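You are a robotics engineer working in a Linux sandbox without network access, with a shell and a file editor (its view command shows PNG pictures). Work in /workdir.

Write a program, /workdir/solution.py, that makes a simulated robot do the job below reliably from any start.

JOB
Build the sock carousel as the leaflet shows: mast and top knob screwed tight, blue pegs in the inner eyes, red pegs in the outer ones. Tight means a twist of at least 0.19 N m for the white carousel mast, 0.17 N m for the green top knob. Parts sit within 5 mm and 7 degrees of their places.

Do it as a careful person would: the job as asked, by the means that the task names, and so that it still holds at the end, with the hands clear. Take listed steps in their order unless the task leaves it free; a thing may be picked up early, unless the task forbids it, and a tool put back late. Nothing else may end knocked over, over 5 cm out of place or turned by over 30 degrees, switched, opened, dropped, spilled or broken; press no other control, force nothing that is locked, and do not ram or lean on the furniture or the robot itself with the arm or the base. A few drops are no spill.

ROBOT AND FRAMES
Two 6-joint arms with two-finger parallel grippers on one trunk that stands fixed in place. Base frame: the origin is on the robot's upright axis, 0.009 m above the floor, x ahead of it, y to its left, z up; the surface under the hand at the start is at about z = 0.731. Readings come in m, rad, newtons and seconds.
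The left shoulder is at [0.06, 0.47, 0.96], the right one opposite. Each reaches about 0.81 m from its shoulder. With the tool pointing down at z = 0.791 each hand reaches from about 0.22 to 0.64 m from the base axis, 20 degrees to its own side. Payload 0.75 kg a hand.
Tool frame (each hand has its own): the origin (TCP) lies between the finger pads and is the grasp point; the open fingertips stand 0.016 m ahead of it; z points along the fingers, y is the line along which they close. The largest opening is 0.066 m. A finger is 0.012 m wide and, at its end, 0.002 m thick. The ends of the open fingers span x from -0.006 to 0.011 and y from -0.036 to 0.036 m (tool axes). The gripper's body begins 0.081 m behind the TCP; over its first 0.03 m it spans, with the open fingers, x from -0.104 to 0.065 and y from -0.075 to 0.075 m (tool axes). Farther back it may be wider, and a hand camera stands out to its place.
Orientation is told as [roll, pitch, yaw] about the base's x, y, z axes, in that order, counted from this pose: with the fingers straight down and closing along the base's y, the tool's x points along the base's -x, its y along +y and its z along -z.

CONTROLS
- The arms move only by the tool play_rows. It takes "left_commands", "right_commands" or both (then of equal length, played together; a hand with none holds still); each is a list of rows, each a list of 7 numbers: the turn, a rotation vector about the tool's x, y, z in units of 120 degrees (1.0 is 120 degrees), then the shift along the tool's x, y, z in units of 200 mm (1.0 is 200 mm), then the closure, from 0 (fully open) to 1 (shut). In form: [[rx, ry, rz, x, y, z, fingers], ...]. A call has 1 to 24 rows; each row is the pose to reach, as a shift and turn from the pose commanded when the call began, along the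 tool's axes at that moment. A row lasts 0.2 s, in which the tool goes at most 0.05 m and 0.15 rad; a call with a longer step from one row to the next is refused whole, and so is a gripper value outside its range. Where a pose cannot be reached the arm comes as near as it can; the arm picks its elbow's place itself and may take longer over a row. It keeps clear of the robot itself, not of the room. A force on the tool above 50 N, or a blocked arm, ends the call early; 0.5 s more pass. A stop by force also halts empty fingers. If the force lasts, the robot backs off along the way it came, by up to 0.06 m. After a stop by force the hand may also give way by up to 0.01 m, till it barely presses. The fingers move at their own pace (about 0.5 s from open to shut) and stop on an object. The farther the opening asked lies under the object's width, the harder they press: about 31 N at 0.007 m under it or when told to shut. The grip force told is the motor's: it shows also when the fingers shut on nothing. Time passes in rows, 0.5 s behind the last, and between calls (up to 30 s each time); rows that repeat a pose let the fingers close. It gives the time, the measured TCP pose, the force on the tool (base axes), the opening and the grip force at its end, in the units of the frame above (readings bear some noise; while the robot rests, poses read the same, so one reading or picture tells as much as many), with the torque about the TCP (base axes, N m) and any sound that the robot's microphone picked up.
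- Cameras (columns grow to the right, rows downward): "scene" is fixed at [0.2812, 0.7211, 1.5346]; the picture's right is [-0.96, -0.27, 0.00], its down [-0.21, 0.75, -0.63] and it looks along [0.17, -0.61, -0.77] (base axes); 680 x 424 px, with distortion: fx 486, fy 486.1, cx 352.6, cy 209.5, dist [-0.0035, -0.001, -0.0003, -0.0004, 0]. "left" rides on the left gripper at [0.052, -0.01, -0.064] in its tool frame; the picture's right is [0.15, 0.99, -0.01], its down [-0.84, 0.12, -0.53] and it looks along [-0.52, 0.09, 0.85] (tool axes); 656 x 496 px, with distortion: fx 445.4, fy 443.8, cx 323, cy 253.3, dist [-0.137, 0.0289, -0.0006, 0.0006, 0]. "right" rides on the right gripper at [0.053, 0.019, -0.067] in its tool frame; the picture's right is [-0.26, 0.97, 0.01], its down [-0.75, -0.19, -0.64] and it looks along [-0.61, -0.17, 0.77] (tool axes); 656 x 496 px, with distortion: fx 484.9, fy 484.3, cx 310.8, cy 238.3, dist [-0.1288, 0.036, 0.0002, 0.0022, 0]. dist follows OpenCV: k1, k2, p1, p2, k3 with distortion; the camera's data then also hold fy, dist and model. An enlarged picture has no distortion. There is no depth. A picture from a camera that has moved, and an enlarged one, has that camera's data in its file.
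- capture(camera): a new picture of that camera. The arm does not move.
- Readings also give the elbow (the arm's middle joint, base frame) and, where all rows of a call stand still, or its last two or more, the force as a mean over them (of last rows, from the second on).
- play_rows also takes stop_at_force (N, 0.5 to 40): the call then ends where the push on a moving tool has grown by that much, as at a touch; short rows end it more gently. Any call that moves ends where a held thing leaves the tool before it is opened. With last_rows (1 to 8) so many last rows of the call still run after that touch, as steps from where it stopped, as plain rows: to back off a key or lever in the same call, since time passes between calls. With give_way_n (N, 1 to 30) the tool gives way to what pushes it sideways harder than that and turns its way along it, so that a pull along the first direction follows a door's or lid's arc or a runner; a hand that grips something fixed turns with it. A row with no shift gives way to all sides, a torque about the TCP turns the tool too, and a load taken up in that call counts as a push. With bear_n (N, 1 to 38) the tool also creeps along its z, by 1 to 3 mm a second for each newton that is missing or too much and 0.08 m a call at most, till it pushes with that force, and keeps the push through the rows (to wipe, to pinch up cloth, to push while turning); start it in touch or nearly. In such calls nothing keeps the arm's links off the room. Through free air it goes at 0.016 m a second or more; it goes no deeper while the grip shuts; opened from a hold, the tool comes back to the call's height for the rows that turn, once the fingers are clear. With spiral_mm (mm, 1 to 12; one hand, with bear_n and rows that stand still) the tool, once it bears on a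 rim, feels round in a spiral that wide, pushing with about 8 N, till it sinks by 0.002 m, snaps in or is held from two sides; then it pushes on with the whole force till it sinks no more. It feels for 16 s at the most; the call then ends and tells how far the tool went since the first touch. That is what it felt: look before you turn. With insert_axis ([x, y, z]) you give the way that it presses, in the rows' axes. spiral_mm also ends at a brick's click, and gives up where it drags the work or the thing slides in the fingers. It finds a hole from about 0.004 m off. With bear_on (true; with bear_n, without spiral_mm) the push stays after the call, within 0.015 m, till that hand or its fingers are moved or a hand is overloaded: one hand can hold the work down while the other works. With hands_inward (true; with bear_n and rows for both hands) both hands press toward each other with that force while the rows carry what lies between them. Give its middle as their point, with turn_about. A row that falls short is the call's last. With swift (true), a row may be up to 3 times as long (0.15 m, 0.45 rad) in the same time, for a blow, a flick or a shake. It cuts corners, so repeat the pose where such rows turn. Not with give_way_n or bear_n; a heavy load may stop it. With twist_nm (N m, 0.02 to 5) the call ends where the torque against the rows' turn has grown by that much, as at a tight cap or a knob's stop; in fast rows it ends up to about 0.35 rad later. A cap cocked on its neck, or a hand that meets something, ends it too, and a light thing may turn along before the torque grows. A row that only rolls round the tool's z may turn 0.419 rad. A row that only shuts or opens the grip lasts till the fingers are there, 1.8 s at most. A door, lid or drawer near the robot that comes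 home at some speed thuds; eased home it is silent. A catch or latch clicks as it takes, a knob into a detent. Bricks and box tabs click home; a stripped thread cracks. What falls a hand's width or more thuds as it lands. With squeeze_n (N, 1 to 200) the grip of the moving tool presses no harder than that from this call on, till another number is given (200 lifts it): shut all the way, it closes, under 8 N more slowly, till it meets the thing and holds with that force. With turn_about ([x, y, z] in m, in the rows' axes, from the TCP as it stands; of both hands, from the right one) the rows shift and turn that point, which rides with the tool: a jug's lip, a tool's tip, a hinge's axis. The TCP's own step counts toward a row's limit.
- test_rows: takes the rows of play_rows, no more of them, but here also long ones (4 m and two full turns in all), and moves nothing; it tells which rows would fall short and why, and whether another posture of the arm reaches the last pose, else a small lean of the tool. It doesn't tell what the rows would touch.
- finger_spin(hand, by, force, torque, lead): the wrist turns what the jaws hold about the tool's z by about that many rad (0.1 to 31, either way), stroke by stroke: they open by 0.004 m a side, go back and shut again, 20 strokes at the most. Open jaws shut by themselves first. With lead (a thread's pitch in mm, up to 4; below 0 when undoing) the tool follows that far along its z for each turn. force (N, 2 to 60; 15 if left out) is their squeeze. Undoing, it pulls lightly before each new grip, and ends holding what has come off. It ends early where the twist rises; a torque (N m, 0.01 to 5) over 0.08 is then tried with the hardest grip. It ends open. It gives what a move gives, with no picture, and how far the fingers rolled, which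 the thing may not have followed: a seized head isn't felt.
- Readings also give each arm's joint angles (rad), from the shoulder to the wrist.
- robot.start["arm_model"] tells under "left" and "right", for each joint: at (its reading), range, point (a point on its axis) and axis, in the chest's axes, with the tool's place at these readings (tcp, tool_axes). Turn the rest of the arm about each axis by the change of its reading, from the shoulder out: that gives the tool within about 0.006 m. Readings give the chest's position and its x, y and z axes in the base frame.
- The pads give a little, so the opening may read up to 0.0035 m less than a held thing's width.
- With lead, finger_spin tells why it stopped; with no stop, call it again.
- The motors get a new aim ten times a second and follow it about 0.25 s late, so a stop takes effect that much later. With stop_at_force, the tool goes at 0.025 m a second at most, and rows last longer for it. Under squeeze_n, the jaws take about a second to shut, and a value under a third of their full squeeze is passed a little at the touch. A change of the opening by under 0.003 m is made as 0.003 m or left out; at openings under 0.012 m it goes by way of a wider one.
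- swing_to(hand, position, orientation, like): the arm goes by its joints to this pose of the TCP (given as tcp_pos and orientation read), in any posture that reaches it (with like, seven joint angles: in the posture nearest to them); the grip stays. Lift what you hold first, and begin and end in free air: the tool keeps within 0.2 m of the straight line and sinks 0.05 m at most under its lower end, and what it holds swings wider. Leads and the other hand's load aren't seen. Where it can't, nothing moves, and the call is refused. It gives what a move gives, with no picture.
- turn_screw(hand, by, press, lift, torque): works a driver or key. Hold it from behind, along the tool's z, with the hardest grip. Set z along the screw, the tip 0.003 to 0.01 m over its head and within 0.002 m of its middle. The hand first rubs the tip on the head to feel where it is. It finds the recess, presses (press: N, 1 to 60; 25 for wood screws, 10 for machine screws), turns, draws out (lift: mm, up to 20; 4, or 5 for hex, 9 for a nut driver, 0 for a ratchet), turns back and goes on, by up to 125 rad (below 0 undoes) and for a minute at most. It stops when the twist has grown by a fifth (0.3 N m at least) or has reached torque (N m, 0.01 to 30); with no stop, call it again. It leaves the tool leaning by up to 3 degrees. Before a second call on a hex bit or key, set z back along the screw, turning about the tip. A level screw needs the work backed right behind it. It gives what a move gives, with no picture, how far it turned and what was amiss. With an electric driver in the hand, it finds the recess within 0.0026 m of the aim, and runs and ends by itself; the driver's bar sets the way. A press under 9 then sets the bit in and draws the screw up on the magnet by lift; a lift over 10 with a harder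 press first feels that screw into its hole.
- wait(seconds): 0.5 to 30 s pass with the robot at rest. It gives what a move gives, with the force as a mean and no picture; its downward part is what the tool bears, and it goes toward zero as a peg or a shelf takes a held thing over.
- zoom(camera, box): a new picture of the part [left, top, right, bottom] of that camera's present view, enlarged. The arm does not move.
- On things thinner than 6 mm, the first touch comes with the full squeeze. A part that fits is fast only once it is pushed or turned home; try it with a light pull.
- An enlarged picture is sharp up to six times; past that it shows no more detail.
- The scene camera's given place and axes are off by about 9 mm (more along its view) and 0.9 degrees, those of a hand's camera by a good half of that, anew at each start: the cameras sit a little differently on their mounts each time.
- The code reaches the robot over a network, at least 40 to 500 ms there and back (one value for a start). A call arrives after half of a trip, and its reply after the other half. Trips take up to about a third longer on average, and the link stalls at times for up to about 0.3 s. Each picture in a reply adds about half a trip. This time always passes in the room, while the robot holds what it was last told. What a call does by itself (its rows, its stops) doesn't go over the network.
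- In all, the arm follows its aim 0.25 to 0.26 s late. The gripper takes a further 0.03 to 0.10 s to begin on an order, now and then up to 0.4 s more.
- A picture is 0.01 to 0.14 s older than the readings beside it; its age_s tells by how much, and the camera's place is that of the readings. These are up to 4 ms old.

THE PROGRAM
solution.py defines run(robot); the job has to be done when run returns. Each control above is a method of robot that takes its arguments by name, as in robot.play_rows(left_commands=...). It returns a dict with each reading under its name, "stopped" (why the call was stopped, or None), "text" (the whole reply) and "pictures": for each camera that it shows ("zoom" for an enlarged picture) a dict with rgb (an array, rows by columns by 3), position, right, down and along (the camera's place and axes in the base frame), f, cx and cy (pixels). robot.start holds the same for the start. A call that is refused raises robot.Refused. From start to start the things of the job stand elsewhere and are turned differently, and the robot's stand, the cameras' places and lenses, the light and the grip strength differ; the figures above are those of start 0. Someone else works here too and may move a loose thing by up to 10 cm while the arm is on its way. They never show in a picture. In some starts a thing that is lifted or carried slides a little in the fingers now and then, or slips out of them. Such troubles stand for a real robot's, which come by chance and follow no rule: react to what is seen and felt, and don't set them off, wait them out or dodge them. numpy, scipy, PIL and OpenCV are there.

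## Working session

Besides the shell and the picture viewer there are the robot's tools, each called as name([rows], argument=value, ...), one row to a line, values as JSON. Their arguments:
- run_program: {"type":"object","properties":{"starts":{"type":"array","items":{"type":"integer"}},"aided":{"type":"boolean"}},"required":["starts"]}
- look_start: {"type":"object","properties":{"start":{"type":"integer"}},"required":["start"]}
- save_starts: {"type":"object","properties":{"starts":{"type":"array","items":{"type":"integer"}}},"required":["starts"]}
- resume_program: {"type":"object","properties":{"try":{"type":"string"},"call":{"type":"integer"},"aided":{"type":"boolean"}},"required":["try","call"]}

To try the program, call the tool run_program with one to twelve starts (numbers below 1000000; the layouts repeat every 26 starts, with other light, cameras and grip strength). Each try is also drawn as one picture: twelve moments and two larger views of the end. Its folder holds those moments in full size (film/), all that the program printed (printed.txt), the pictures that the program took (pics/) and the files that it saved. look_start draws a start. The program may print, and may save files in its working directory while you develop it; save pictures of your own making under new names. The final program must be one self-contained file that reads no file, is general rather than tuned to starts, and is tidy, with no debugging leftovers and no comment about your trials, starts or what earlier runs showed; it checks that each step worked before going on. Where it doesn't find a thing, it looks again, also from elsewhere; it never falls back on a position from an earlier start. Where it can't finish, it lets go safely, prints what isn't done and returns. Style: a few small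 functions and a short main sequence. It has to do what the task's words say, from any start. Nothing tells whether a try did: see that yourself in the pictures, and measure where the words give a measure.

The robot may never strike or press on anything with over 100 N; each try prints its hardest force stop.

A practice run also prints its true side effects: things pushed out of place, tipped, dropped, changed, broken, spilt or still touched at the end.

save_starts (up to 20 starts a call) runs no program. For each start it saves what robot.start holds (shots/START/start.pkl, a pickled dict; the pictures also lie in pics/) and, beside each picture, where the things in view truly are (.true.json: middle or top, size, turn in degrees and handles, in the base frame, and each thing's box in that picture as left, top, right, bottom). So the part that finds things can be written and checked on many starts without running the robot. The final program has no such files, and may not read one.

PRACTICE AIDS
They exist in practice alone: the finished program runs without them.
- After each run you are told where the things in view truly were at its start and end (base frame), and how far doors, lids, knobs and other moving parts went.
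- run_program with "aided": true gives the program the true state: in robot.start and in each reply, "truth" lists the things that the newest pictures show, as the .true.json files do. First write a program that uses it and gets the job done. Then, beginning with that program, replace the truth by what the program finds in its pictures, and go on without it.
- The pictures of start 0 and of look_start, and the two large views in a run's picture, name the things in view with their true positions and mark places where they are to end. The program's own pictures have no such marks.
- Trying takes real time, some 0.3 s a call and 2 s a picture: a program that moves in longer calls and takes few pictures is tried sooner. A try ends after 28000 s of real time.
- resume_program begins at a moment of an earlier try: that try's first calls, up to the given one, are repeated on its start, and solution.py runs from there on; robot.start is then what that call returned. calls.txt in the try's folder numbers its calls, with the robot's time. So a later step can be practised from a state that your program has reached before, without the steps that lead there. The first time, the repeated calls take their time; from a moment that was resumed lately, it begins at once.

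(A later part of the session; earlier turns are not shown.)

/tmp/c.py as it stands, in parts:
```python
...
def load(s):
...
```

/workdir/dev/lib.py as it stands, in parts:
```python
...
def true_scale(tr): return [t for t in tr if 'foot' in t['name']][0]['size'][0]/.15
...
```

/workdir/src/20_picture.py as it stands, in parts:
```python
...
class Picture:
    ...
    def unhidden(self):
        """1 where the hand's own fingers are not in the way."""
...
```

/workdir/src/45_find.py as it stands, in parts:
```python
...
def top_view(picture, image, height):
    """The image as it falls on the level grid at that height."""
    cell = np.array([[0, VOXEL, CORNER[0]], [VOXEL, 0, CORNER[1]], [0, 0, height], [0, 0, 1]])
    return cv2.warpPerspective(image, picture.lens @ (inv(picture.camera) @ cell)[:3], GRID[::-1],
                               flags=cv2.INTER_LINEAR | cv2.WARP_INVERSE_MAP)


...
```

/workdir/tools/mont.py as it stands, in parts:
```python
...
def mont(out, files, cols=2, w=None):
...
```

```bash
cd /workdir && cat src/10_geometry.py src/20_picture.py src/30_shapes.py
```

```text
"""Builds the sock carousel: mast, collar, hub, four arms, knob, blue pegs, red pegs.

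The arms first calibrate themselves from their own pictures. Every part is then found by its
colour, measured by fitting its shape to close pictures, and checked once it has been put on.
"""
import copy
import itertools

import cv2
import numpy as np
from scipy import ndimage, sparse
from scipy.optimize import least_squares
from scipy.sparse.csgraph import connected_components
from scipy.spatial.transform import Rotation

# ---------------------------------------------------------------- geometry

MM = 0.001
DEG = np.pi / 180
X, Y, Z = np.eye(3)
DOWN = np.diag([-1.0, 1.0, -1.0])
inv, norm = np.linalg.inv, np.linalg.norm


class Failed(Exception):
    """A step did not work."""


def unit(v):
    return v / np.maximum(norm(v, axis=-1, keepdims=True), 1e-12)


def rot(vectors):
    vectors = np.array(vectors, float)
    return Rotation.from_rotvec(vectors.reshape(-1, 3)).as_matrix().reshape(vectors.shape + (3,))


def rotvec(poses):
    return Rotation.from_matrix(poses[..., :3, :3]).as_rotvec()


def frame(axes=np.eye(3), origin=(0, 0, 0)):
    pose = np.zeros(np.broadcast_shapes(np.shape(axes)[:-2], np.shape(origin)[:-1]) + (4, 4))
    pose[..., :3, :3], pose[..., :3, 3], pose[..., 3, 3] = axes, origin, 1
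    return pose


def shift(vectors):
    return frame(origin=vectors)


def turn(axis, angles):
    return frame(rot(np.multiply.outer(angles, axis)))


def about(point, motion):
    return shift(point) @ motion @ shift(-point)


def apply(poses, points):
    if np.ndim(points) == 1:
        return poses[..., :3, :3] @ points + poses[..., :3, 3]
    return points @ poses[..., :3, :3].swapaxes(-1, -2) + poses[..., None, :3, 3]


def heading(vectors):
    return np.arctan2(vectors[..., 1], vectors[..., 0])


def wrap(angle, period=2 * np.pi):
    return (angle + period / 2) % period - period / 2


def angle_between(a, b):
    return np.arctan2(norm(np.cross(a, b), axis=-1), np.sum(a * b, -1))


def blend(a, b, shares):
    step = inv(a) @ b
    return a @ shift(np.multiply.outer(shares, step[:3, 3])) @ turn(rotvec(step), shares)


def combinations(*choices):
    return [grid.ravel() for grid in np.meshgrid(*choices, indexing="ij")]


# ---------------------------------------------------------------- the arms' kinematics

SHOULDER = {"left": np.array([0.06, 0.47, 0.96]), "right": np.array([0.06, -0.47, 0.96])}
MIRROR = {"left": np.array([-1, 1, 1, -1, 1, -1]), "right": np.ones(6)}
JOINT_AXES = np.array([Z, Y, Y, Z, Y, Z])
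LINKS = np.array([0 * Z, [0.05955, 0, 0.3], 0.3 * Z, 0 * Z, 0 * Z, 0.1998 * Z])
JOINT_MIN = np.array([-1.6, -1.2, 0.42, -2.8, 0.2, -2.9])
JOINT_MAX = np.array([1.6, 1.18, 2.95, 2.8, 2.13, 2.9])


def chain(side, q):
    """The frames at the far ends of an arm's six links."""
    frames = [shift(SHOULDER[side])]
    for axis, link, angles in zip(JOINT_AXES, LINKS, np.moveaxis(q, -1, 0)):
        frames.append(frames[-1] @ turn(axis, angles) @ shift(link))
    return frames[1:]


def forward(side, q):
    return chain(side, q)[-1]


def inverse(side, poses):
    """Elbow-up joint angles; for a pose out of reach the elbow comes out straight."""
    wrist = apply(poses, -LINKS[5]) - SHOULDER[side]
    out, up, span, upper = norm(wrist[..., :2], axis=-1), wrist[..., 2], norm(wrist, axis=-1), norm(LINKS[1])
    cosine = (upper ** 2 + span ** 2 - LINKS[2, 2] ** 2) / (2 * upper * span)
    lean = np.arctan2(out, up) - np.arccos(np.clip(cosine, -1, 1))
    fore = np.arctan2(out - upper * np.sin(lean), up - upper * np.cos(lean))
    hand = (turn(Y, -fore) @ turn(Z, -heading(wrist)) @ poses)[..., :3, :3]
    lean = lean - np.arctan2(LINKS[1, 0], LINKS[1, 2])
    return np.stack([heading(wrist), lean, fore - lean, heading(hand[..., 2]), angle_between(hand[..., 2], Z),
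                     np.arctan2(hand[..., 2, 1], -hand[..., 2, 0])], -1)


def joint_room(q):
    """How far the joints are from their nearest limit."""
    return np.minimum(q - JOINT_MIN, JOINT_MAX - q).min(-1)


# ---------------------------------------------------------------- pictures

def ramp(value, low, high):
    return np.clip((value - low) / (high - low), 0, 1)


def chroma(rgb):
    return np.diff(np.log(rgb.astype(np.float32) + 8), axis=-1)


def sample(image, pixels):
    """The image's values at a 2-D array of pixel positions."""
    return cv2.remap(image, pixels.astype(np.float32), None, cv2.INTER_LINEAR, borderMode=cv2.BORDER_REPLICATE)


class Picture:
    """A hand camera's picture, free of distortion, with the readings it was taken at."""

    def __init__(self, hand, data):
        self.hand, self.joints, self.gap = hand, hand.motor_joints(), hand.gap
        self.lens = np.array([[data["f"], 0, data["cx"]], [0, data.get("fy", data["f"]), data["cy"]], [0, 0, 1]])
        self.rgb = np.ascontiguousarray(data["rgb"])
        if np.any(data.get("dist", 0)):
            self.rgb = cv2.undistort(self.rgb, self.lens, np.array(data["dist"], float))
        self.size = np.array(self.rgb.shape[1::-1])
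        self.place()

    def place(self):
        self.tool = forward(self.hand.side, self.joints + self.hand.offsets)
        self.camera = self.tool @ self.hand.mount
        self.fingers = fingers(self.tool, self.gap - 1.5 * MM)

    def project(self, points):
        image = apply(inv(self.camera), points) @ self.lens.T
        return image[..., :2] / np.maximum(image[..., 2:], 1e-3)

    def shows(self, points, border=3):
        pixels = self.project(points)
        return np.all((pixels > border) & (pixels < self.size - 1 - border), axis=-1)

    def unhidden(self):
        """1 where the hand's own fingers are not in the way."""
        mask = np.ones(self.rgb.shape[:2], np.uint8)
        for body in self.fingers:
            edges = body.to_world(body.shape.edges[:, 0])
            pixels = self.project(np.r_[edges, edges - 15 * MM * body.axis])
            cv2.fillConvexPoly(mask, cv2.convexHull(pixels[abs(pixels).max(1) < 3e4].astype(np.int32)), 0)
        return cv2.erode(mask, np.ones((9, 9))).astype(np.float32)

    def likeness(self, colour, rgb):
        """From 0 to 1: how much these pixel values look like that colour."""
        green, blue = np.moveaxis(chroma(rgb) - self.hand.colour_cast, -1, 0)
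        if colour == "red":
            return ramp(-green, 0.6, 0.85)
        if colour == "blue":
            return ramp(blue, 0.1, 0.3) * ramp(green, -0.05, 0.1)
        if colour == "green":
            return ramp(green, 0.05, 0.25) * ramp(-blue, -0.08, 0.04)
        if colour == "white":
            return ramp(np.hypot(green, 0.6 * blue), 0.22, 0.12) * ramp(rgb[..., 1] * 1.0, 90, 140)
        return ramp(rgb.max(-1) * 1.0, 120, 80) * ramp(np.hypot(green, 0.6 * blue), 0.3, 0.18)


# ---------------------------------------------------------------- shapes

class Loft:
    """A solid, or a hole, through rounded rectangles stacked along z.

    A section is (z, corner radius, half length, half width, centre x, centre y) in mm.
    """

    def __init__(self, *sections, hole=False, coloured=True):
        self.sections = np.array([np.pad(s, (0, 6 - len(s))) for s in sections], float) * MM
        self.hole, self.coloured = hole, coloured
        z, radius, length, width, x, y = self.sections.T[:, :, None]
        steps = 2 if not radius.any() else 4 if length.any() else 17
        angle = (np.arange(4)[:, None] + np.linspace(0, 1, steps)).ravel() * np.pi / 2
        rings = np.stack([x + radius * np.cos(angle) + length * np.repeat([1, -1, -1, 1], steps),
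                          y + radius * np.sin(angle) + width * np.repeat([1, 1, -1, -1], steps),
                          z + 0 * angle], -1)
        self.rings = rings[:, norm(rings - np.roll(rings, 1, 1), axis=2).max(0) > 1e-9]

    def distance(self, points):
        """About the distance from the surface, below 0 inside."""
        heights, z = self.sections[:, 0], points[..., 2]
        radius, length, width, x, y = (np.interp(z, heights, c) if np.ptp(c) else c[0] for c in self.sections.T[1:])
        dx, dy = abs(points[..., 0] - x) - length, abs(points[..., 1] - y) - width
        side = np.hypot(np.maximum(dx, 0), np.maximum(dy, 0)) + np.minimum(np.maximum(dx, dy), 0) - radius
        return np.maximum(side, np.maximum(heights[0] - z, z - heights[-1]) - self.hole * MM)

    def edges(self):
        """Rows of (point, tangent, one face's normal, the other face's normal) along the mesh's edges."""
        rings, ahead = self.rings, np.roll(self.rings, -1, 1)
        normals = unit(np.cross(ahead[1:] - rings[:-1], rings[1:] - ahead[:-1])) * (-1 if self.hole else 1)
        cap = np.broadcast_to(Z, (1,) + rings.shape[1:])
        around = np.stack([rings, ahead - rings, np.r_[-cap, normals], np.r_[normals, cap]], 2)
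        along = np.stack([rings[:-1], np.diff(rings, axis=0), np.roll(normals, 1, 1), normals], 2)
        edges = np.r_[around.reshape(-1, 4, 3), along.reshape(-1, 4, 3)]
        counts = np.ceil(norm(edges[:, 1], axis=1) / (1.5 * MM) - 1e-3).astype(int)
        edges = np.repeat(edges, counts, axis=0)
        edges[:, 0] += edges[:, 1] * np.concatenate([(np.arange(n) + 0.5) / n for n in counts if n])[:, None]
        edges[:, 1] = unit(edges[:, 1])
        return edges


class Shape:
    """Solids less holes, at their nominal size."""

    def __init__(self, *lofts):
        self.lofts = lofts
        edges = [loft.edges() for loft in lofts]
        owner = np.repeat(np.arange(len(lofts)), [len(e) for e in edges])
        edges = np.vstack(edges)
        outward = 0.2 * MM * unit(edges[:, 2] + edges[:, 3])
        exposed = (self.distance(edges[:, 0] + outward) > 0) & (self.distance(edges[:, 0] - outward) < 0)
        self.edges = edges[exposed]
        self.coloured = np.array([loft.coloured for loft in lofts])[owner[exposed]]
        self.low, self.high = self.edges[:, 0].min(0), self.edges[:, 0].max(0)
        self.middle = (self.low + self.high) / 2

    def distance(self, points):
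        distance = np.min([loft.distance(points) for loft in self.lofts if not loft.hole], 0)
        return np.max([distance] + [-loft.distance(points) for loft in self.lofts if loft.hole], 0)

    def blocks(self, starts, steps):
        """Which of the segments from starts to starts + steps pass through the shape."""
        bounds = (np.array([self.low, self.high])[:, None] - starts) / (steps + 1e-12)
        enter, leave = np.maximum(bounds.min(0).max(1), 0), np.minimum(bounds.max(0).min(1), 1)
        blocked = enter < leave
        shares = np.linspace(enter[blocked], leave[blocked], 48, axis=1)[..., None]
        probes = starts[blocked, None] + shares * steps[blocked, None]
        blocked[blocked] = (self.distance(probes) < -0.12 * MM).any(1)
        return blocked


class Body:
    """A shape of some colour and scale at a pose in the base frame."""

    def __init__(self, shape, colour, pose, scale=1.0):
        self.shape, self.colour, self.pose, self.scale = shape, colour, pose, scale

    def point(self, x=0.0, y=0.0, z=0.0):
        return self.to_world(np.array([x, y, z]) * MM)

    def to_world(self, points):
        return apply(self.pose, points * self.scale)

    def to_local(self, points):
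        return apply(inv(self.pose), points) / self.scale

    def at(self, pose):
        return Body(self.shape, self.colour, pose, self.scale)

    @property
    def middle(self):
        return self.to_world(self.shape.middle)

    @property
    def axis(self):
        return self.pose[:3, 2]

    @property
    def yaw(self):
        return heading(self.pose[:3, 0])

    def distance(self, points):
        return self.shape.distance(self.to_local(points)) * self.scale

    def blocks(self, starts, ends):
        starts = self.to_local(starts)
        return self.shape.blocks(starts, self.to_local(ends) - starts)
```

```bash
cd /workdir && cat src/32_parts.py src/35_fit.py src/40_calibrate.py
```

```text
SOCKET, INNER_EYE, OUTER_EYE = 19.6, 55.4, 108.4
FOOT = Shape(Loft((0, 75), (10, 75), (16, 67.9), (26.1, 16), (32, 16)),
             Loft((32, 4), (43, 4), (44, 3), coloured=False))
MAST = Shape(Loft((0, 12.2), (0.4, 12.6), (131, 12.6), (131, 17), (135, 17)),
             Loft((135, 6), (179, 6), (181, 4), (191, 4), (192, 3), coloured=False))
COLLAR = Shape(Loft((0, 15.4), (0.6, 16), (8.4, 16), (9, 15.4)),
               Loft((0, 7.6), (1.2, 6.4), (7.8, 6.4), (9, 7.6), hole=True))
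HUB = Shape(Loft(*[(z, r, 27.1, 27.1) for z, r in ((0, 0), (0.6, 1.3), (1.9, 1.9), (26.1, 1.9), (27.4, 1.3), (28, 0))]),
            Loft((0, 6.4), (28, 6.4), hole=True),
            *[Loft(*[(z, 0, 6.25, 6.25, *(SOCKET * way[:2])) for z in (4, 28)], hole=True) for way in (X, Y, -X, -Y)])
ARM = Shape(Loft((-3, 0, 4.6, 4.6), (0, 0, 6, 6), (22, 0, 6, 6)),
            Loft(*[(z, 0, 52, 5.95, 46.05) for z in (22, 31)]),
            *[Loft((22, 13.5, 0, 0, x), (31, 13.5, 0, 0, x)) for x in (INNER_EYE, OUTER_EYE)],
            *[Loft((22, 9.05, 0, 0, x), (29.7, 9.05, 0, 0, x), (31, 10.4, 0, 0, x), hole=True)
              for x in (INNER_EYE, OUTER_EYE)])
KNOB = Shape(Loft((0, 27), (2.4, 27), (3, 26.4), (3, 14.7), (19.6, 14.5), (22.7, 12)))
PEG = Shape(Loft((0, 0, 4.1, 2.9), (8, 0, 4.1, 4.7), (25.7, 0, 4.1, 4.7), (49, 0, 4.1, 6.95)),
            Loft((49, 6.5), (51, 8.45), (60.1, 8.45), (60.1, 11.8), (69, 11.8), (71, 9.8)))
FINGERTIPS = np.array([3.5, 0, 16]) * MM


def finger(sign, gap=0.0):
    return Loft((-45, 0, 22.5, 11.1, -2, sign * (gap / 2 + 17.6)), (16, 0, 4.95, 0.75, 3.55, sign * (gap / 2 + 0.6)))


FINGERS = {sign: Shape(finger(sign)) for sign in (1, -1)}


def fingers(tool, gap):
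    return [Body(shape, "black", tool @ shift(sign * gap / 2 * Y)) for sign, shape in FINGERS.items()]


# ---------------------------------------------------------------- fitting shapes to pictures

def outline(body, picture, others):
    """The body's edges that the picture can show: their numbers, and which of them border on something else."""
    eye, edges = picture.camera[:3, 3], body.shape.edges
    facing = np.einsum("nj,nkj->nk", body.to_local(eye) - edges[:, 0], edges[:, 2:]) > 0
    contour = facing[:, 0] != facing[:, 1]
    crease = facing.all(1) & (np.sum(edges[:, 2] * edges[:, 3], 1) < 0.82)
    chosen = np.flatnonzero(contour | crease)
    chosen = chosen[picture.shows(body.to_world(edges[chosen, 0]))]
    chosen = chosen[::1 + len(chosen) // 700]
    for cover in [body, *others]:
        chosen = chosen[~cover.blocks(body.to_world(edges[chosen, 0]), eye)]
    beside = body.to_world(edges[chosen, 0] + 0.7 * MM * unit(edges[chosen, 2] + edges[chosen, 3]))
    free = ~body.blocks(2 * beside - eye, eye)
    return chosen, contour[chosen] & free & body.shape.coloured[chosen]


def find_edges(body, picture, chosen, border, reach):
    """Seeks each edge in the picture. Gives points, normals, offsets along them and strengths from 0 to 1."""
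    edges = body.shape.edges[chosen]
    points, (tangents, outward) = body.to_world(edges[:, 0]), [edges[:, 1], edges[:, 2] + edges[:, 3]] @ body.pose[:3, :3].T
    sight = points - picture.camera[:3, 3]
    normals = unit(np.cross(tangents, sight))
    normals *= np.sign(np.sum(normals * outward, 1, keepdims=True) + 1e-9)
    pixel = norm(sight, axis=1) / picture.lens[0, 0]
    step = np.maximum(0.7 * pixel, reach / 10)[:, None]
    offsets = np.arange(-24, 25) * step
    line = points[:, None] + offsets[..., None] * normals[:, None]
    rgb = np.mean([sample(picture.rgb, picture.project(line + (k * pixel[:, None] * tangents)[:, None]))
                   for k in (-1.5, 0, 1.5)], 0)
    slope = norm(ndimage.gaussian_filter1d(rgb, 1.0, axis=1, order=1), axis=2)
    slope /= np.sqrt(rgb.mean((1, 2))[:, None] + 20)
    alike = picture.likeness(body.colour, rgb)
    leaves = np.roll(alike, 3, 1) * (1 - 0.75 * np.roll(alike, -3, 1))
    strength = slope / (slope + 0.4) * np.where(border[:, None], 0.1 + 0.9 * leaves, 0.5)
    strength *= (slope >= np.roll(slope, 1, 1)) & (slope > np.roll(slope, -1, 1))
    near = np.exp(-0.5 * (offsets / np.maximum(reach, 1.5 * pixel[:, None])) ** 2)
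    rows, best = np.arange(len(points)), 3 + (strength ** 2 * near)[:, 3:-3].argmax(1)
    before, peak, after = (slope[rows, best + k] for k in (-1, 0, 1))
    between = np.clip((after - before) / (2 * np.maximum(2 * peak - before - after, 1e-6)), -0.5, 0.5)
    return points, normals, offsets[rows, best] + between * step[:, 0], strength[rows, best], pixel


def fit(body, pictures, others=(), reach=3 * MM, slack=(0.1, 0.1, 0.1, 0.01, 0.01, 0.01, 0)):
    """Moves the body until its edges lie on those in the pictures; returns the share of its border found.

    slack tells how far it may be off: in turn about its axes, in place along the base's axes, and in scale.
    """
    total, slack, found = np.zeros(7), np.array(slack) + 1e-7, 0.0
    reaches = np.geomspace(reach, 0.25 * MM, 8)
    for stage, reach in enumerate(reaches):
        if stage % 3 == 0:
            seen = [(p, *outline(body, p, [*others, *p.fingers])) for p in pictures]
            seen = [view for view in seen if len(view[1])]
            if sum(view[2].sum() for view in seen) < 12:
                return 0.0
        points, normals, offsets, strength, pixel = map(
            np.concatenate, zip(*[find_edges(body, *view, reach) for view in seen]))
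        lever = points - body.middle
        effect = np.c_[np.cross(lever, normals) @ body.pose[:3, :3], normals, np.sum(lever * normals, 1)]
        noise, move = np.maximum(0.6 * reach, 0.8 * pixel), np.zeros(7)
        for _ in range(5):
            weight = (strength / noise / (1 + ((offsets - effect @ move) / noise) ** 2 / 2)) ** 2
            move = np.linalg.solve(effect.T * weight @ effect + np.diag(slack ** -2),
                                   effect.T @ (weight * offsets) - total / slack ** 2)
        total += move
        middle = body.middle + move[3:6]
        body.pose, body.scale = body.pose @ frame(rot(move[:3])), body.scale * (1 + move[6])
        body.pose = shift(middle - body.middle) @ body.pose
        on_edge = (abs(offsets - effect @ move) < np.maximum(0.4 * MM, 1.2 * pixel)) & (strength > 0.18)
        found = on_edge[np.concatenate([view[2] for view in seen])].mean()
    return found


# ---------------------------------------------------------------- self-calibration

PARKED = np.array([-0.2, -0.6, 2.0, 0, 1.5, 0])
SURVEY = np.array([[-0.3, -0.4, 2.0, 0.0, 1.7, -1.3], [0.3, -0.1, 1.6, -0.1, 1.6, -1.5],
                   [1.1, -0.2, 2.0, -0.8, 0.7, -2.1], [0.9, 0.0, 1.8, -0.8, 1.8, -1.1],
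                   [0.8, 0.4, 1.0, 0.0, 1.8, -1.0], [0.4, -0.3, 1.9, -0.1, 1.9, 0.1],
                   [0.9, -0.3, 1.9, 0.0, 1.5, 0.4], [0.5, 0.2, 1.3, 0.1, 2.0, 0.8],
                   [1.0, 0.7, 0.6, 0.1, 1.4, 1.4], [0.7, -0.2, 2.0, 0.7, 1.2, 0.6],
                   [0.3, -0.5, 2.3, 0.8, 0.6, 2.1], [-0.2, 0.2, 1.4, 0.7, 1.6, 2.2]])


def fingertips_in_camera(pictures):
    """Where one hand's open fingers end, from the mean of its pictures, in which only they are sharp."""
    mean = copy.copy(pictures[0])
    mean.rgb, mean.fingers = np.mean([picture.rgb for picture in pictures], 0).astype(np.uint8), []
    jaws = Body(Shape(finger(1, mean.gap / MM), finger(-1, mean.gap / MM)), "black", mean.tool)
    fit(jaws, [mean], reach=8 * MM, slack=(0, 0, 0, 0.01, 0.01, 0.01, 0))
    found = fit(jaws, [mean], slack=(0.005, 0.005, 0.005, 0.01, 0.01, 0.01, 0))
    return apply(inv(mean.camera), jaws.to_world(FINGERTIPS)), 0.4 * MM if found > 0.75 else 1.0


def features(picture):
    hsv = cv2.cvtColor(cv2.GaussianBlur(picture.rgb, (0, 0), 2), cv2.COLOR_RGB2HSV)
    dark = ((hsv[..., 2] < 110) & (hsv[..., 1] < 70) | (hsv[..., 2] < 40)).astype(np.uint8)
    dark = cv2.dilate(cv2.morphologyEx(dark, cv2.MORPH_OPEN, np.ones((15, 15))), np.ones((21, 21)))
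    sift = cv2.SIFT_create(1500, contrastThreshold=0.015, enable_precise_upscale=True)
    keys, words = sift.detectAndCompute(cv2.cvtColor(picture.rgb, cv2.COLOR_RGB2GRAY), 1 - dark)
    return np.array([key.pt for key in keys]), np.sqrt(words / words.sum(1, keepdims=True))


def feature_tracks(pictures):
    """Spots seen in three pictures or more: each sighting's picture, spot and direction in the camera."""
    pixels, words = zip(*map(features, pictures))
    flat = [(spots - p.lens[:2, 2]) / p.lens.diagonal()[:2] for p, spots in zip(pictures, pixels)]
    first = np.cumsum([0] + [len(spots) for spots in flat])
    links = []
    for i, j in itertools.combinations(range(len(pictures)), 2):
        apart = 1 - words[i] @ words[j].T
        best, two = apart.argmin(1), np.partition(apart, 1, axis=1)
        a = np.flatnonzero((two[:, 0] < 0.6 * two[:, 1]) & (apart.argmin(0)[best] == np.arange(len(best))))
        if len(a) >= 16:
            agree = cv2.findEssentialMat(flat[i][a], flat[j][best[a]], np.eye(3), cv2.RANSAC, 0.999, 0.002)[1]
            if agree is not None and agree.sum() >= 14:
                links.append(np.c_[a + first[i], best[a] + first[j]][agree.ravel() > 0])
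    links = np.vstack(links)
    graph = sparse.coo_matrix((np.ones(len(links)), links.T), (first[-1], first[-1]))
    spot = connected_components(graph, directed=False)[1]
    keep = np.bincount(spot)[spot] >= 3
    shot = np.repeat(np.arange(len(pictures)), np.diff(first))
    directions = unit(np.c_[np.vstack(flat), np.ones(first[-1])])
    return shot[keep], np.unique(spot[keep], return_inverse=True)[1], directions[keep]


def triangulate(pictures, tracks, weights):
    """The spots' places, and the angle by which each sighting misses its spot."""
    shot, spot, directions = tracks
    cameras = np.array([picture.camera for picture in pictures])[shot]
    rays, origins = np.einsum("nij,nj->ni", cameras[:, :3, :3], directions), cameras[:, :3, 3]
    across = np.eye(3) - rays[:, :, None] * rays[:, None, :]
    total = sparse.csr_matrix((weights ** 2, (spot, np.arange(len(spot)))))
    places = np.linalg.solve((total @ across.reshape(-1, 9)).reshape(-1, 3, 3) + 1e-12 * np.eye(3),
                             (total @ np.einsum("nij,nj->ni", across, origins))[..., None])[..., 0]
    return places, unit(places[spot] - origins) - rays


def calibrate(hands, pictures):
    """Finds the joint offsets and camera mounts that make all pictures agree; returns the spots seen."""
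    tracks = feature_tracks(pictures)
    tips = [fingertips_in_camera([p for p in pictures if p.hand is hand]) for hand in hands]
    spread = np.array([0.018, 0.006, 0.006, 0.04, 0.02, 0.04, 0.006, 0.006, 0.006, 0.004, 0.004, 0.008])

    def misses(errors):
        for hand, error in zip(hands, errors.reshape(-1, 12) * spread):
            hand.offsets, hand.mount = error[:6], hand.told_mount @ frame(rot(error[6:9]), error[9:])
        for picture in pictures:
            picture.place()
        return triangulate(pictures, tracks, weights)[1]

    def residuals(errors):
        sightings = (misses(errors) * weights[:, None]).ravel() / tolerance
        ends = [(apply(hand.mount, tip) - FINGERTIPS) / doubt for hand, (tip, doubt) in zip(hands, tips)]
        return np.concatenate([sightings, errors, *ends])

    best, weights = np.zeros(12 * len(hands)), np.ones(len(tracks[0]))
    for tolerance in (0.05, 0.02, 0.01, 0.005, 0.002, 0.001, 0.001):
        for _ in range(3):
            weights = 1 / (1 + (norm(misses(best), axis=1) / (2 * tolerance)) ** 2)
        best = least_squares(residuals, best, max_nfev=3).x
    miss = norm(misses(best), axis=1)
    if np.median(miss) > 0.002:
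        raise Failed("the hand cameras' pictures do not agree")
    return triangulate(pictures, tracks, weights)[0][np.bincount(tracks[1], miss < 0.0015) >= 3]
```

```bash
cd /workdir && cat src/45_find.py src/50_hand.py
```

```text
# ---------------------------------------------------------------- finding things on the table

VOXEL = 3 * MM
CORNER, GRID = np.array([0.12, -0.72]), (210, 480)
RESTS = {FOOT: [Z], MAST: [Z, (1, 0, 0.034)], COLLAR: [Z, X], HUB: [Z, X], KNOB: [Z, -Z, (-0.8, 0, -0.59)],
         ARM: [Z, (-0.1, 0, 1), (-0.2, 0, 1), -Z, (0, 1, 0.33), (0, -1, 0.33)], PEG: [Z, -Z, (1, 0, 0.14)]}


def top_view(picture, image, height):
    """The image as it falls on the level grid at that height."""
    cell = np.array([[0, VOXEL, CORNER[0]], [VOXEL, 0, CORNER[1]], [0, 0, height], [0, 0, 1]])
    return cv2.warpPerspective(image, picture.lens @ (inv(picture.camera) @ cell)[:3], GRID[::-1],
                               flags=cv2.INTER_LINEAR | cv2.WARP_INVERSE_MAP)


def colour_votes(pictures, colour, heights):
    """For each voxel, the share of the pictures that show the colour there."""
    masks = [np.dstack([p.likeness(colour, p.rgb), np.ones(p.rgb.shape[:2])]).astype(np.float32)
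             * p.unhidden()[..., None] for p in pictures]
    sums = (sum(top_view(p, mask, height) for p, mask in zip(pictures, masks)) for height in heights)
    return np.dstack([total[..., 0] / np.maximum(total[..., 1], 3) for total in sums])


def resting_poses(shape):
    """The ways in which a shape can lie with its middle over the origin."""
    for up in unit(np.array(RESTS[shape], float)):
        pose = turn(unit(np.cross(up, Z) + 1e-6 * X), angle_between(up, Z)) @ shift(-shape.middle)
        is_round = abs(up[2]) == 1 and shape not in (HUB, ARM)
        yield from turn(Z, np.arange(0, 1 if is_round else 360, 6) * DEG) @ shift(-apply(pose, shape.edges[:, 0]).min(0) * Z) @ pose


def probes(shape):
    """Points within the shape and points just around it."""
    points = np.random.default_rng(0).uniform(shape.low - 9 * MM, shape.high + 9 * MM, (6000, 3))
    depth = shape.distance(points)
    coloured = np.min([loft.distance(points) for loft in shape.lofts if loft.coloured], 0) < 0
    return np.array([points[(depth < -MM) & coloured][:100], points[(depth > 3 * MM) & (depth < 8 * MM)][:100]])


def guesses(shape, colour, scale, pictures, floor, known):
    """Yields the bodies that best fill the voxels of their colour, the best one first."""
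    heights = floor + VOXEL * np.arange(int(min(norm(shape.high - shape.low), 0.14) / VOXEL) + 4)
    votes, origin = colour_votes(pictures, colour, heights), np.r_[CORNER, floor]

    def clear(body, margin):
        cells = np.argwhere(votes > 0.2)
        votes[tuple(cells[body.distance(origin + cells * VOXEL) < margin].T)] = 0.2

    def score(cells):
        values = votes[tuple(np.moveaxis(np.clip(cells, 0, np.array(votes.shape) - 1), -1, 0))].mean(-1)
        return values[..., 0] - 0.7 * values[..., 1]

    for body in known:
        clear(body, 2 * MM)
    places = np.argwhere(ndimage.binary_dilation(votes.max(2) > 0.55, iterations=2)[..., None] & [True] * 4)
    places, points, trials = places[::1 + len(places) // 12000 * 2], probes(shape), []
    for pose in resting_poses(shape):
        cells = np.round(apply(pose, points) * scale / VOXEL).astype(int)
        best = places[np.argsort(-score(places[:, None, None] + cells[:, :12]))[:250]]
        trials += [(value, place, pose, cells) for value, place in zip(score(best[:, None, None] + cells), best) if value > 0.25]
    for value, place, pose, cells in sorted(trials, key=lambda trial: -trial[0]):
        if score(place + cells) > value - 0.08:
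            body = Body(shape, colour, frame(pose[:3, :3], pose[:3, 3] * scale + origin + place * VOXEL), scale)
            body.value = value
            yield body
            clear(body, 3 * MM)


def find_leaflet(spots):
    """The slanted sheet behind the work, as a slab through the spots of its print."""
    spots = spots[np.all((spots > [0.45, -0.5, 0.74]) & (spots < [0.95, 0.5, 1.05]), axis=1)]
    if len(spots) < 8:
        return []
    a, b, c = spots[np.random.default_rng(0).integers(len(spots), size=(3, 300))]
    normals = unit(np.cross(b - a, c - a) + 1e-9)
    on_plane = abs(normals @ spots.T - np.sum(normals * a, 1, keepdims=True)) < 3 * MM
    spots = spots[on_plane[on_plane.sum(1).argmax()]]
    normal = np.linalg.svd(spots - spots.mean(0))[2][2]
    level = unit(np.cross(Z, normal))
    axes = np.c_[level, np.cross(normal, level), normal]
    middle = axes @ ((spots @ axes).min(0) + (spots @ axes).max(0)) / 2
    return [Body(Shape(Loft((-12, 0, 260, 200), (12, 0, 260, 200))), "white", frame(axes, middle))]


def white_balance(hand, pictures, leaflet):
    paper = leaflet.to_world(np.stack(np.meshgrid(*[np.linspace(-0.08, 0.08, 12)] * 2, [0]), -1)[:, :, 0])
    rgb = np.vstack([sample(p.rgb, p.project(paper))[p.shows(paper)] for p in pictures if p.hand is hand])
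    rgb = rgb[(rgb.min(1) > 130) & (rgb.max(1) < 250)]
    if len(rgb) > 40:
        hand.colour_cast = np.clip(np.median(chroma(rgb), 0), -0.2, 0.2)


# ---------------------------------------------------------------- one hand

OPEN = 66 * MM
SAG = np.array([0, 2.2, 1.55, 0, 0, 0]) / 1000
FRICTION = np.array([2.4, 5.5, 3.4, 1.5, 2.3, 3.5]) / 1000


def eased(count):
    return 0.5 - 0.5 * np.cos(np.pi * np.arange(1, count + 1) / count)


class Hand:
    """An arm with its gripper and camera. Poses and joint angles are the true ones unless called otherwise."""

    def __init__(self, robot, side):
        self.robot, self.side, self.reply = robot, side, robot.start
        data = robot.start["pictures"][side]
        axes = Rotation.from_matrix(np.c_[data["right"], data["down"], data["along"]]).as_matrix()
        self.mount = self.told_mount = inv(self.told_pose()) @ frame(axes, data["position"])
        self.focal, self.centre, self.size = data["f"], np.array([data["cx"], data["cy"]]), data["rgb"].shape[1::-1]
        self.offsets, self.trim, self.colour_cast = np.zeros(6), np.zeros(6), np.array([0, -0.05])
        self.aim, self.goal, self.opening = self.told_pose(), self.joints, OPEN

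    def read(self, name):
        return np.array(self.reply[f"{self.side}_{name}"])

    def told_pose(self):
        return frame(Rotation.from_euler("xyz", self.read("orientation")).as_matrix() @ DOWN, self.read("tcp_pos"))

    def motor_joints(self):
        return inverse(self.side, self.told_pose())

    @property
    def joints(self):
        return self.motor_joints() + self.offsets

    @property
    def tool(self):
        return forward(self.side, self.joints)

    @property
    def gap(self):
        return float(self.read("finger_gap"))

    def command(self, q, step):
        """The pose to ask for so that the soft joints, moving by that step, come to these angles."""
        fore = 4.54 * np.sin(q[1] + q[2])
        load = np.array([0, 7.84 * np.sin(q[1]) + 1.41 * np.cos(q[1]) + fore, fore, 0, 0, 0])
        way = np.clip(step / (0.05 * abs(step[:5]).max() + 1e-6), -1, 1)
        return forward(self.side, q - self.offsets + self.trim - SAG * load + way * (FRICTION + 0.0008 * abs(load)))

    def play(self, aims, **options):
        """Plays rows to these commanded poses; returns whether it got to the end."""
        rows = []
        for begin, end in zip([self.aim, *aims], aims):
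            step = inv(begin) @ end
            rolls = norm(step[:3, 3]) + norm(step[:2, 2]) < 1e-7
            count = 1 + int(max(norm(step[:3, 3]) / 0.048, norm(rotvec(step)) / (0.41 if rolls else 0.147)))
            rows.extend(blend(begin, end, np.arange(1, count + 1) / count))
        for first in range(0, len(rows), 24):
            steps = inv(self.aim) @ rows[first:first + 24]
            numbers = np.c_[rotvec(steps) / (120 * DEG), steps[:, :3, 3] / 0.2, [1 - self.opening / OPEN] * len(steps)]
            self.reply = self.robot.play_rows(**{self.side + "_commands": numbers.tolist()}, **options)
            self.aim = self.aim @ steps[-1]
            if self.reply["stopped"]:
                self.aim, self.goal = self.told_pose(), self.joints
                return False
        return True

    def anchor(self):
        """Rows only give steps: this makes the commanded pose known again."""
        orientation = Rotation.from_matrix(self.aim[:3, :3] @ DOWN).as_euler("xyz")
        self.reply = self.robot.swing_to(hand=self.side, position=self.aim[:3, 3].tolist(), orientation=orientation.tolist())

    def follow(self, path, **options):
        aims = [self.command(q, step) for q, step in zip(path, np.diff([self.goal, *path], axis=0))]
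        self.goal = path[-1]
        return self.play(aims, **options)

    def travel(self, q):
        """Moves by the joints."""
        poses = forward(self.side, np.linspace(self.goal, q, 9))
        steps = inv(poses[:-1]) @ poses[1:]
        count = 3 + int(max(norm(steps[:, :3, 3], axis=1).sum() / 0.03, norm(rotvec(steps), axis=1).sum() / 0.095))
        return self.follow(self.goal + eased(count)[:, None] * (q - self.goal))

    def slide(self, pose, pace=12 * MM, **options):
        """Moves straight, by about that much a row."""
        begin = forward(self.side, self.goal)
        step = inv(begin) @ pose
        count = 2 + int((norm(step[:3, 3]) + 0.2 * norm(rotvec(step))) / pace)
        return self.follow(inverse(self.side, blend(begin, pose, eased(count))), **options)

    def settle(self, pose, tolerance=1.0 * MM, point=0 * Z):
        """Corrects by the readings until that point of the tool is in its place."""
        goal = inverse(self.side, pose)
        for _ in range(6):
            if norm(apply(self.tool, point) - apply(pose, point)) < tolerance:
                break
            self.goal = self.joints
            self.follow([goal])
            self.trim = 0.5 * (self.trim + np.clip(goal - self.joints, -0.02, 0.02))
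        self.trim = np.zeros(6)

    def grip(self, opening, **options):
        self.opening = np.clip(opening, 0, OPEN)
        self.play([self.aim], **options)

    def capture(self):
        return Picture(self, self.robot.capture(camera=self.side)["pictures"][self.side])

    def zoom(self, point, radius):
        """An enlarged picture of the ball round that point."""
        seen = apply(inv(self.tool @ self.mount), point)
        middle, half = self.centre + self.focal * seen[:2] / seen[2], max(self.focal * radius / seen[2], 45)
        box = np.clip([middle - half, middle + half], 0, self.size).astype(int)
        if seen[2] < 0 or np.diff(box, axis=0).min() < 30:
            return self.capture()
        return Picture(self, self.robot.zoom(camera=self.side, box=box.ravel().tolist())["pictures"]["zoom"])
```

```bash
cd /workdir && cat dev/lib.py; cat /tmp/f.py; cat solution.py; cat tools/mont.py
```

```text
import glob,pickle,os,sys,time
for f in sorted(glob.glob('/workdir/src/*.py')): exec(compile(open(f).read(),f,'exec'))
np.set_printoptions(precision=2,suppress=True,linewidth=200)
Hand.__getstate__=lambda s:{k:({a:b for a,b in v.items() if a!='pictures'} if k=='reply' else v) for k,v in s.__dict__.items() if k!='robot'}
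def draw(p,bodies,k=1):
    im=cv2.resize(p.rgb[...,::-1],None,fx=k,fy=k,interpolation=cv2.INTER_CUBIC)
    for b in list(bodies):
        ch,bo=outline(b,p,[o for o in list(bodies)+p.fingers if o is not b])
        for u,f in zip(p.project(b.to_world(b.shape.edges[ch,0])),bo): cv2.circle(im,tuple(np.round(((u+.5)*k-.5)*16).astype(int).tolist()),14,(255,0,255) if f else (255,255,0),-1,cv2.LINE_AA,4)
    return im
def start_key(robot): return '%08x'%(int(robot.start['pictures']['left']['f']*1000+robot.start['pictures']['right']['cx']*7919e1)%2**32)
def dev_hands(robot):
    "calibrated, parked hands + truth list (cached per start)"
    H=[Hand(robot,s) for s in('left','right')]; fn='/workdir/cache/%s.pkl'%start_key(robot)
    for h in H: h.travel(h.goal-.25*np.eye(6)[1]); h.travel(PARKED*MIRROR[h.side]); h.anchor()
    if not os.path.exists(fn):
        pics=[]; tr=list(robot.start.get('truth',[]))
        for h in H:
            for q in SURVEY:
                h.travel(q*MIRROR[h.side]); r=robot.capture(camera=h.side); pics.append(Picture(h,r['pictures'][h.side]))
                for t in r.get('truth',[]):
                    if 'centre' in t and not any(o['name']==t['name'] and norm(np.subtract(o['centre'],t['centre']))<.02 for o in tr if 'centre' in o): tr.append(t)
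            h.travel(PARKED*MIRROR[h.side])
        spots=calibrate(H,pics); pickle.dump((H,pics,spots,tr),open(fn,'wb'))
    H0,pics,spots,tr=pickle.load(open(fn,'rb'))
    for h,g in zip(H,H0): h.offsets,h.mount=g.offsets,g.mount; h.travel(PARKED*MIRROR[h.side]); h.anchor()
    for p in pics: p.hand=H[p.hand.side=='right']
    return H,pics,spots,[t for t in tr if 'centre' in t]
KINDS={'weighted carousel foot':(FOOT,'green',23),'green square hub':(HUB,'green',14),'black thrust collar':(COLLAR,'black',4.5),'green top knob':(KNOB,'green',11.4),'red swivel peg':(PEG,'red',35.7),'blue swivel peg':(PEG,'blue',35.7),'white carousel mast':(MAST,'white',96.5),'white carousel arm':(ARM,'white',14)}
def true_scale(tr): return [t for t in tr if 'foot' in t['name']][0]['size'][0]/.15
def true_body(t,scale):
    S,c,z=KINDS[t['name']]; b=Body(S,c,frame(rot(t['yaw']*DEG*Z)),scale); b.pose=shift(t['centre']-b.point(S.middle[0]/MM,0,z))@b.pose; return b
def checkpoint(robot,name,state):
    r=robot.wait(seconds=.5); pickle.dump(state,open('/workdir/ckpt/%s.pkl'%ck_key(r),'wb')); print('CKPT',name,'t',r['t'])
def ck_key(r): return '%.1f_%d'%(r['t'],round(1000*np.sum(np.abs(r['left_joint angles'])+np.abs(r['right_joint angles']))))
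def restore(robot):
    fs=glob.glob('/workdir/ckpt/%.1f_*.pkl'%robot.start['t']); k=int(ck_key(robot.start).split('_')[1])
    return pickle.load(open(min(fs,key=lambda f:abs(int(f[:-4].split('_')[-1])-k)),'rb'))
def _shape_reduce(s):
    n=[k for k in('FOOT','MAST','COLLAR','HUB','ARM','KNOB','PEG') if globals()[k] is s]
    return (_shape,(n[0],)) if n else (Shape,s.lofts)
def _shape(n): return globals()[n]
Shape.__reduce__=_shape_reduce
def say(h,tag=''):
    t=h.reply['text']; extra=[l for l in t.split('\n') if not l.startswith(('left','right','chest','t:'))]
    print(tag,'t',h.reply['t'],'p',h.tool[:3,3]*1000,'F',h.read('force'),'T',h.read('ft_torque'),'gap %.1f'%(h.gap*1000),h.read('grip_force'),h.reply['stopped'],' '.join(extra)[:400])
def tilted(h,p,tilt,roll):
    "tool at p leaning outward by tilt; roll 0 = camera toward the shoulder"
    return frame(rot(heading(p-SHOULDER[h.side])*Z)@rot(-tilt*Y)@DOWN@rot(roll*Z),p)
def okq(h,M):
    q=inverse(h.side,M); return np.all(q>JOINT_MIN)&np.all(q<JOINT_MAX)
def peek(h,p,az,dist=.2,tilts=(0,.2,-.2,.4,.6,.8),zmin=1.0):
    for tilt in tilts:
        M=tilted(h,p,tilt,az); C=M@h.mount; d=C[:3,:3]@unit(np.array([0,-.2,1])); M=shift(p-d*dist-C[:3,3])@M
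        if M[2,3]<zmin: M=shift(d*(zmin-M[2,3])/d[2])@M
        if okq(h,M) and M[0,3]<.58: h.travel(inverse(h.side,M)); return True
def measure(h,b,rad,pt=None,slack=(.03,.03,.1,.01,.01,.01,0),zmin=1.0,others=()):
    pt=b.middle if pt is None else pt; ps=[]
    for az in (-1.3,0,1.3):
        if peek(h,pt,az,zmin=zmin): ps.append(h.zoom(pt,rad))
    fit(b,ps,others,reach=5*MM,slack=slack); f=fit(b,ps,others,slack=slack); print('measure',len(ps),'%.2f'%f,b.point()*1000,b.axis); return ps
def tell(robot,h,*names):
    for t in robot.capture(camera=h.side)['truth']:
        if any(n in t['name'] for n in names): print('   truth',t['name'][-6:],t['centre'],t['yaw'],t['tilt'])
def snap(name,ps,bodies=()):
    sys.path.insert(0,'/workdir/tools'); from mont import mont
    mont(name+'.png',[draw(p,bodies) for p in ps],min(len(ps),3),420)
def dscrew(robot,h,part,zg,width,top=.4):
    E=np.eye(6)[5]
    def G(roll): return tilted(h,part.point(0,0,zg)+.012*Z,0,roll)
    def centre(roll):
        h.travel(inverse(h.side,G(roll))); h.trim*=0; h.anchor(); f=fit(part,[h.capture()],slack=(0,0,0,.005,.005,.002,0)); h.settle(G(roll),.0007); h.trim*=0; h.goal=h.joints; h.follow([h.goal]); return f
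    for k in range(9):
        f=centre(-2.7); h.grip(0,squeeze_n=16); h.trim=inverse(h.side,shift(-.012*Z)@h.tool)-h.joints; q=h.goal; h.follow([q,q])
        ok=h.follow([q+E*5.4*s for s in np.linspace(0,1,41)[1:]],twist_nm=.12); h.trim*=0; h.follow([h.goal]); say(h,'%d %.2f %s roll %.2f'%(k,f,part.point()*1000,h.joints[5])); h.grip(width+.012)
        part.pose=shift(-Z*.0002*(h.joints-q)[5])@part.pose
        if not ok: break
    centre(-1); h.grip(0,squeeze_n=200); tell(robot,h,'mast','foot','knob'); h.trim=inverse(h.side,shift(-.025*Z)@h.tool)-h.joints; q=h.goal; h.follow([q,q]); say(h,'press')
    for k in range(1,25):
        h.follow([q+E*.03*k]*3); T=h.read('ft_torque')[2]; print('%.3f %.2f'%(h.joints[5]-q[5],T),end=' | ')
        if T>top: break
    say(h); h.trim*=0; h.goal=h.joints; h.follow([h.goal]); h.grip(width+.012); h.slide(shift(.1*Z)@h.tool); tell(robot,h,'mast','foot','knob'); h.anchor()
def dpick(h,b,G,op,up=.1):
    h.opening=op; A=G@shift(-.02*Z); h.trim*=0
    h.travel(inverse(h.side,shift((1.03-A[2,3])*Z)@A)); h.anchor(); h.slide(shift(.03*Z)@A); f=fit(b,[h.capture()],slack=(.02,.02,.05,.005,.005,.0005,0))
    h.slide(A); h.slide(G,5*MM); h.settle(G); h.grip(0); say(h,'grip %.2f'%f); held=inv(h.tool)@b.pose; held[1,3]-=apply(inv(h.tool),G[:3,3])[1]
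    h.slide(shift((1.05-G[2,3])*Z)@G); b.pose=h.tool@held; p=h.capture(); f=fit(b,[p],slack=(.05,.05,.05,.002,.002,.002,0)); new=inv(h.tool)@b.pose
    print('in hand %.2f'%f,(new-held)[:3,3]*1000,rotvec(new@inv(held))/DEG); return new,draw(p,[b])

LOG=[]
_play=Hand.play
def _logged(self,aims,**o):
    q0=self.motor_joints(); ok=_play(self,aims,**o)
    if ok: LOG.append((self.side,q0,inverse(self.side,self.aim),self.motor_joints(),self.goal-self.offsets,len(aims),self.read('force'),self.read('ft_torque')))
    return ok
Hand.play=_logged
def turn_about(p,v): return about(p,frame(rot(v)))
def shortest_turn(a,b): return unit(np.cross(a,b))*angle_between(a,b)
import sys; sys.path[:0]=['/workdir/dev','/workdir/tools']
from lib import *
for s in map(int,sys.argv[1:]):
    H,P,spots,tr=pickle.load(open(f'cache/s{s}','rb')); t0=time.time()
    lf=find_leaflet(spots)
    for h in H: white_balance(h,P,lf[0])
    foot=next(guesses(FOOT,'green',1,P,.735,lf)); fit(foot,P,reach=10*MM,slack=(0,0,0,.02,.02,.02,.1)); f=fit(foot,P,slack=(0,0,0,.02,.02,.02,.1))
    ft=[t for t in tr if 'foot' in t['name']][0]; off=foot.point(0,0,23)-ft['centre']
    print(s,'foot %.2f'%f,off*1000,'scale %.3f %.3f'%(foot.scale,true_scale(tr)),'leaf',lf[0].point(),lf[0].axis,[h.colour_cast for h in H],'%.0fs'%(time.time()-t0))
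    known=lf+[foot]; o=''
    for name,n in (('green square hub',1),('green top knob',1),('black thrust collar',1),('white carousel mast',1),('white carousel arm',4),('blue swivel peg',4),('red swivel peg',4)):
        S,c,z=KINDS[name]; t0=time.time(); o+=' |'+name[-4:]
        for k,b in enumerate(itertools.islice(guesses(S,c,foot.scale,P,foot.point()[2],known),n+1)):
            ps=sorted([p for p in P if p.shows(b.middle)],key=lambda p:norm(p.camera[:3,3]-b.middle))[:8]
            f=fit(b,ps,known[1:],reach=4*MM); c0=b.point(S.middle[0]/MM,0,z)-off
            d=min([norm(c0-t['centre']) for t in tr if t['name']==name] or [-.001])
            o+=(' %d/%d/%.0f' if k<n else ' (%d/%d/%.0f)')%(b.value*100,f*100,d*1000)
            if k<n: known.append(b)
        o+=' %.0fs'%(time.time()-t0)
    print(o)
import sys; sys.path[:0]=['/workdir/dev','/workdir/tools']
from lib import *
def run(robot):
    H,pics,spots,tr=dev_hands(robot); print(len(spots),len(tr)); pickle.dump(LOG,open('log.pkl','wb'))
    os.symlink('/workdir/cache/%s.pkl'%start_key(robot),'/workdir/cache/s%s'%os.getcwd().split('start')[-1])
import sys, cv2, numpy as np
def mont(out, files, cols=2, w=None):
    ims=[cv2.imread(f) if isinstance(f,str) else f for f in files]
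    if w: ims=[cv2.resize(i,(w,int(i.shape[0]*w/i.shape[1])),interpolation=cv2.INTER_AREA) for i in ims]
    H=max(i.shape[0] for i in ims); W=max(i.shape[1] for i in ims)
    rows=(len(ims)+cols-1)//cols
    M=np.zeros((rows*H,cols*W,3),np.uint8)
    for k,i in enumerate(ims):
        M[k//cols*H:k//cols*H+i.shape[0],k%cols*W:k%cols*W+i.shape[1]]=i
        if isinstance(files[k],str):
            p=files[k].split('/')
            cv2.putText(M,(p[-3][:12]+' ' if len(p)>2 else '')+p[-1][:-4],(k%cols*W+3,k//cols*H+12),0,0.42,(0,255,255),1)
    cv2.imwrite(out,M)
if __name__=='__main__':
    mont(sys.argv[1],sys.argv[4:],int(sys.argv[2]),int(sys.argv[3]) or None)
```

View /workdir/start0/pics/000_scene.png

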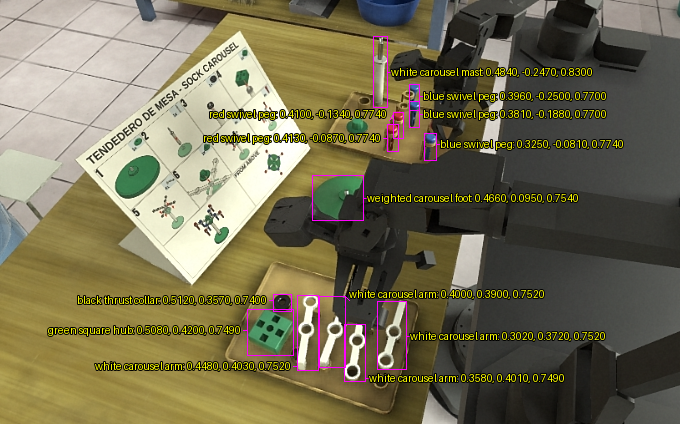

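```bash
cd /workdir && ls view | head -100; ls cache; ls shots; cat > /tmp/tv.py <<'E'
import sys; sys.path[:0]=['/workdir/dev','/workdir/tools']
from lib import *
from mont import mont
ims=[]
for s in map(int,sys.argv[2:]):
    H,P,spots,tr=pickle.load(open(f'cache/s{s}','rb'))
    ft=[t for t in tr if 'foot' in t['name']][0]; z=ft['centre'][2]-.023*true_scale(tr)
    V=np.array([top_view(p,np.dstack([p.rgb.astype(np.float32),p.unhidden()]),z) for p in P])
    V[V[...,3]<.99]=np.nan
    m=np.nan_to_num(np.nanmedian(V[...,:3],0)).astype(np.uint8)[::-1,::-1,::-1].copy()
    cv2.putText(m,str(s),(3,15),0,.5,(0,255,255)); ims.append(m)
mont(sys.argv[1],ims,3,600)
E
python /tmp/tv.py view/tv.png 0 1 2 3 4 5 6 7 8 9 10 11 12 36 2>&1 | grep -v Warn
```

```text
a.png
b.png
c.png
017e5974.pkl
017e5a1f.pkl
018258b3.pkl
0183b240.pkl
01880070.pkl
018f79f8.pkl
0190dbfc.pkl
0190ea4a.pkl
01920d6a.pkl
01937ce1.pkl
01944856.pkl
01944899.pkl
019486b5.pkl
019de96d.pkl
s0
s1
s10
s11
s12
s2
s3
s36
s4
s5
s6
s7
s8
s9
0
1
10
11
12
2
26
27
28
29
3
30
31
32
33
34
35
36
37
38
4
5
52
53
54
55
56
57
58
6
7
8
9
  m=np.nan_to_num(np.nanmedian(V[...,:3],0)).astype(np.uint8)[::-1,::-1,::-1].copy()
```

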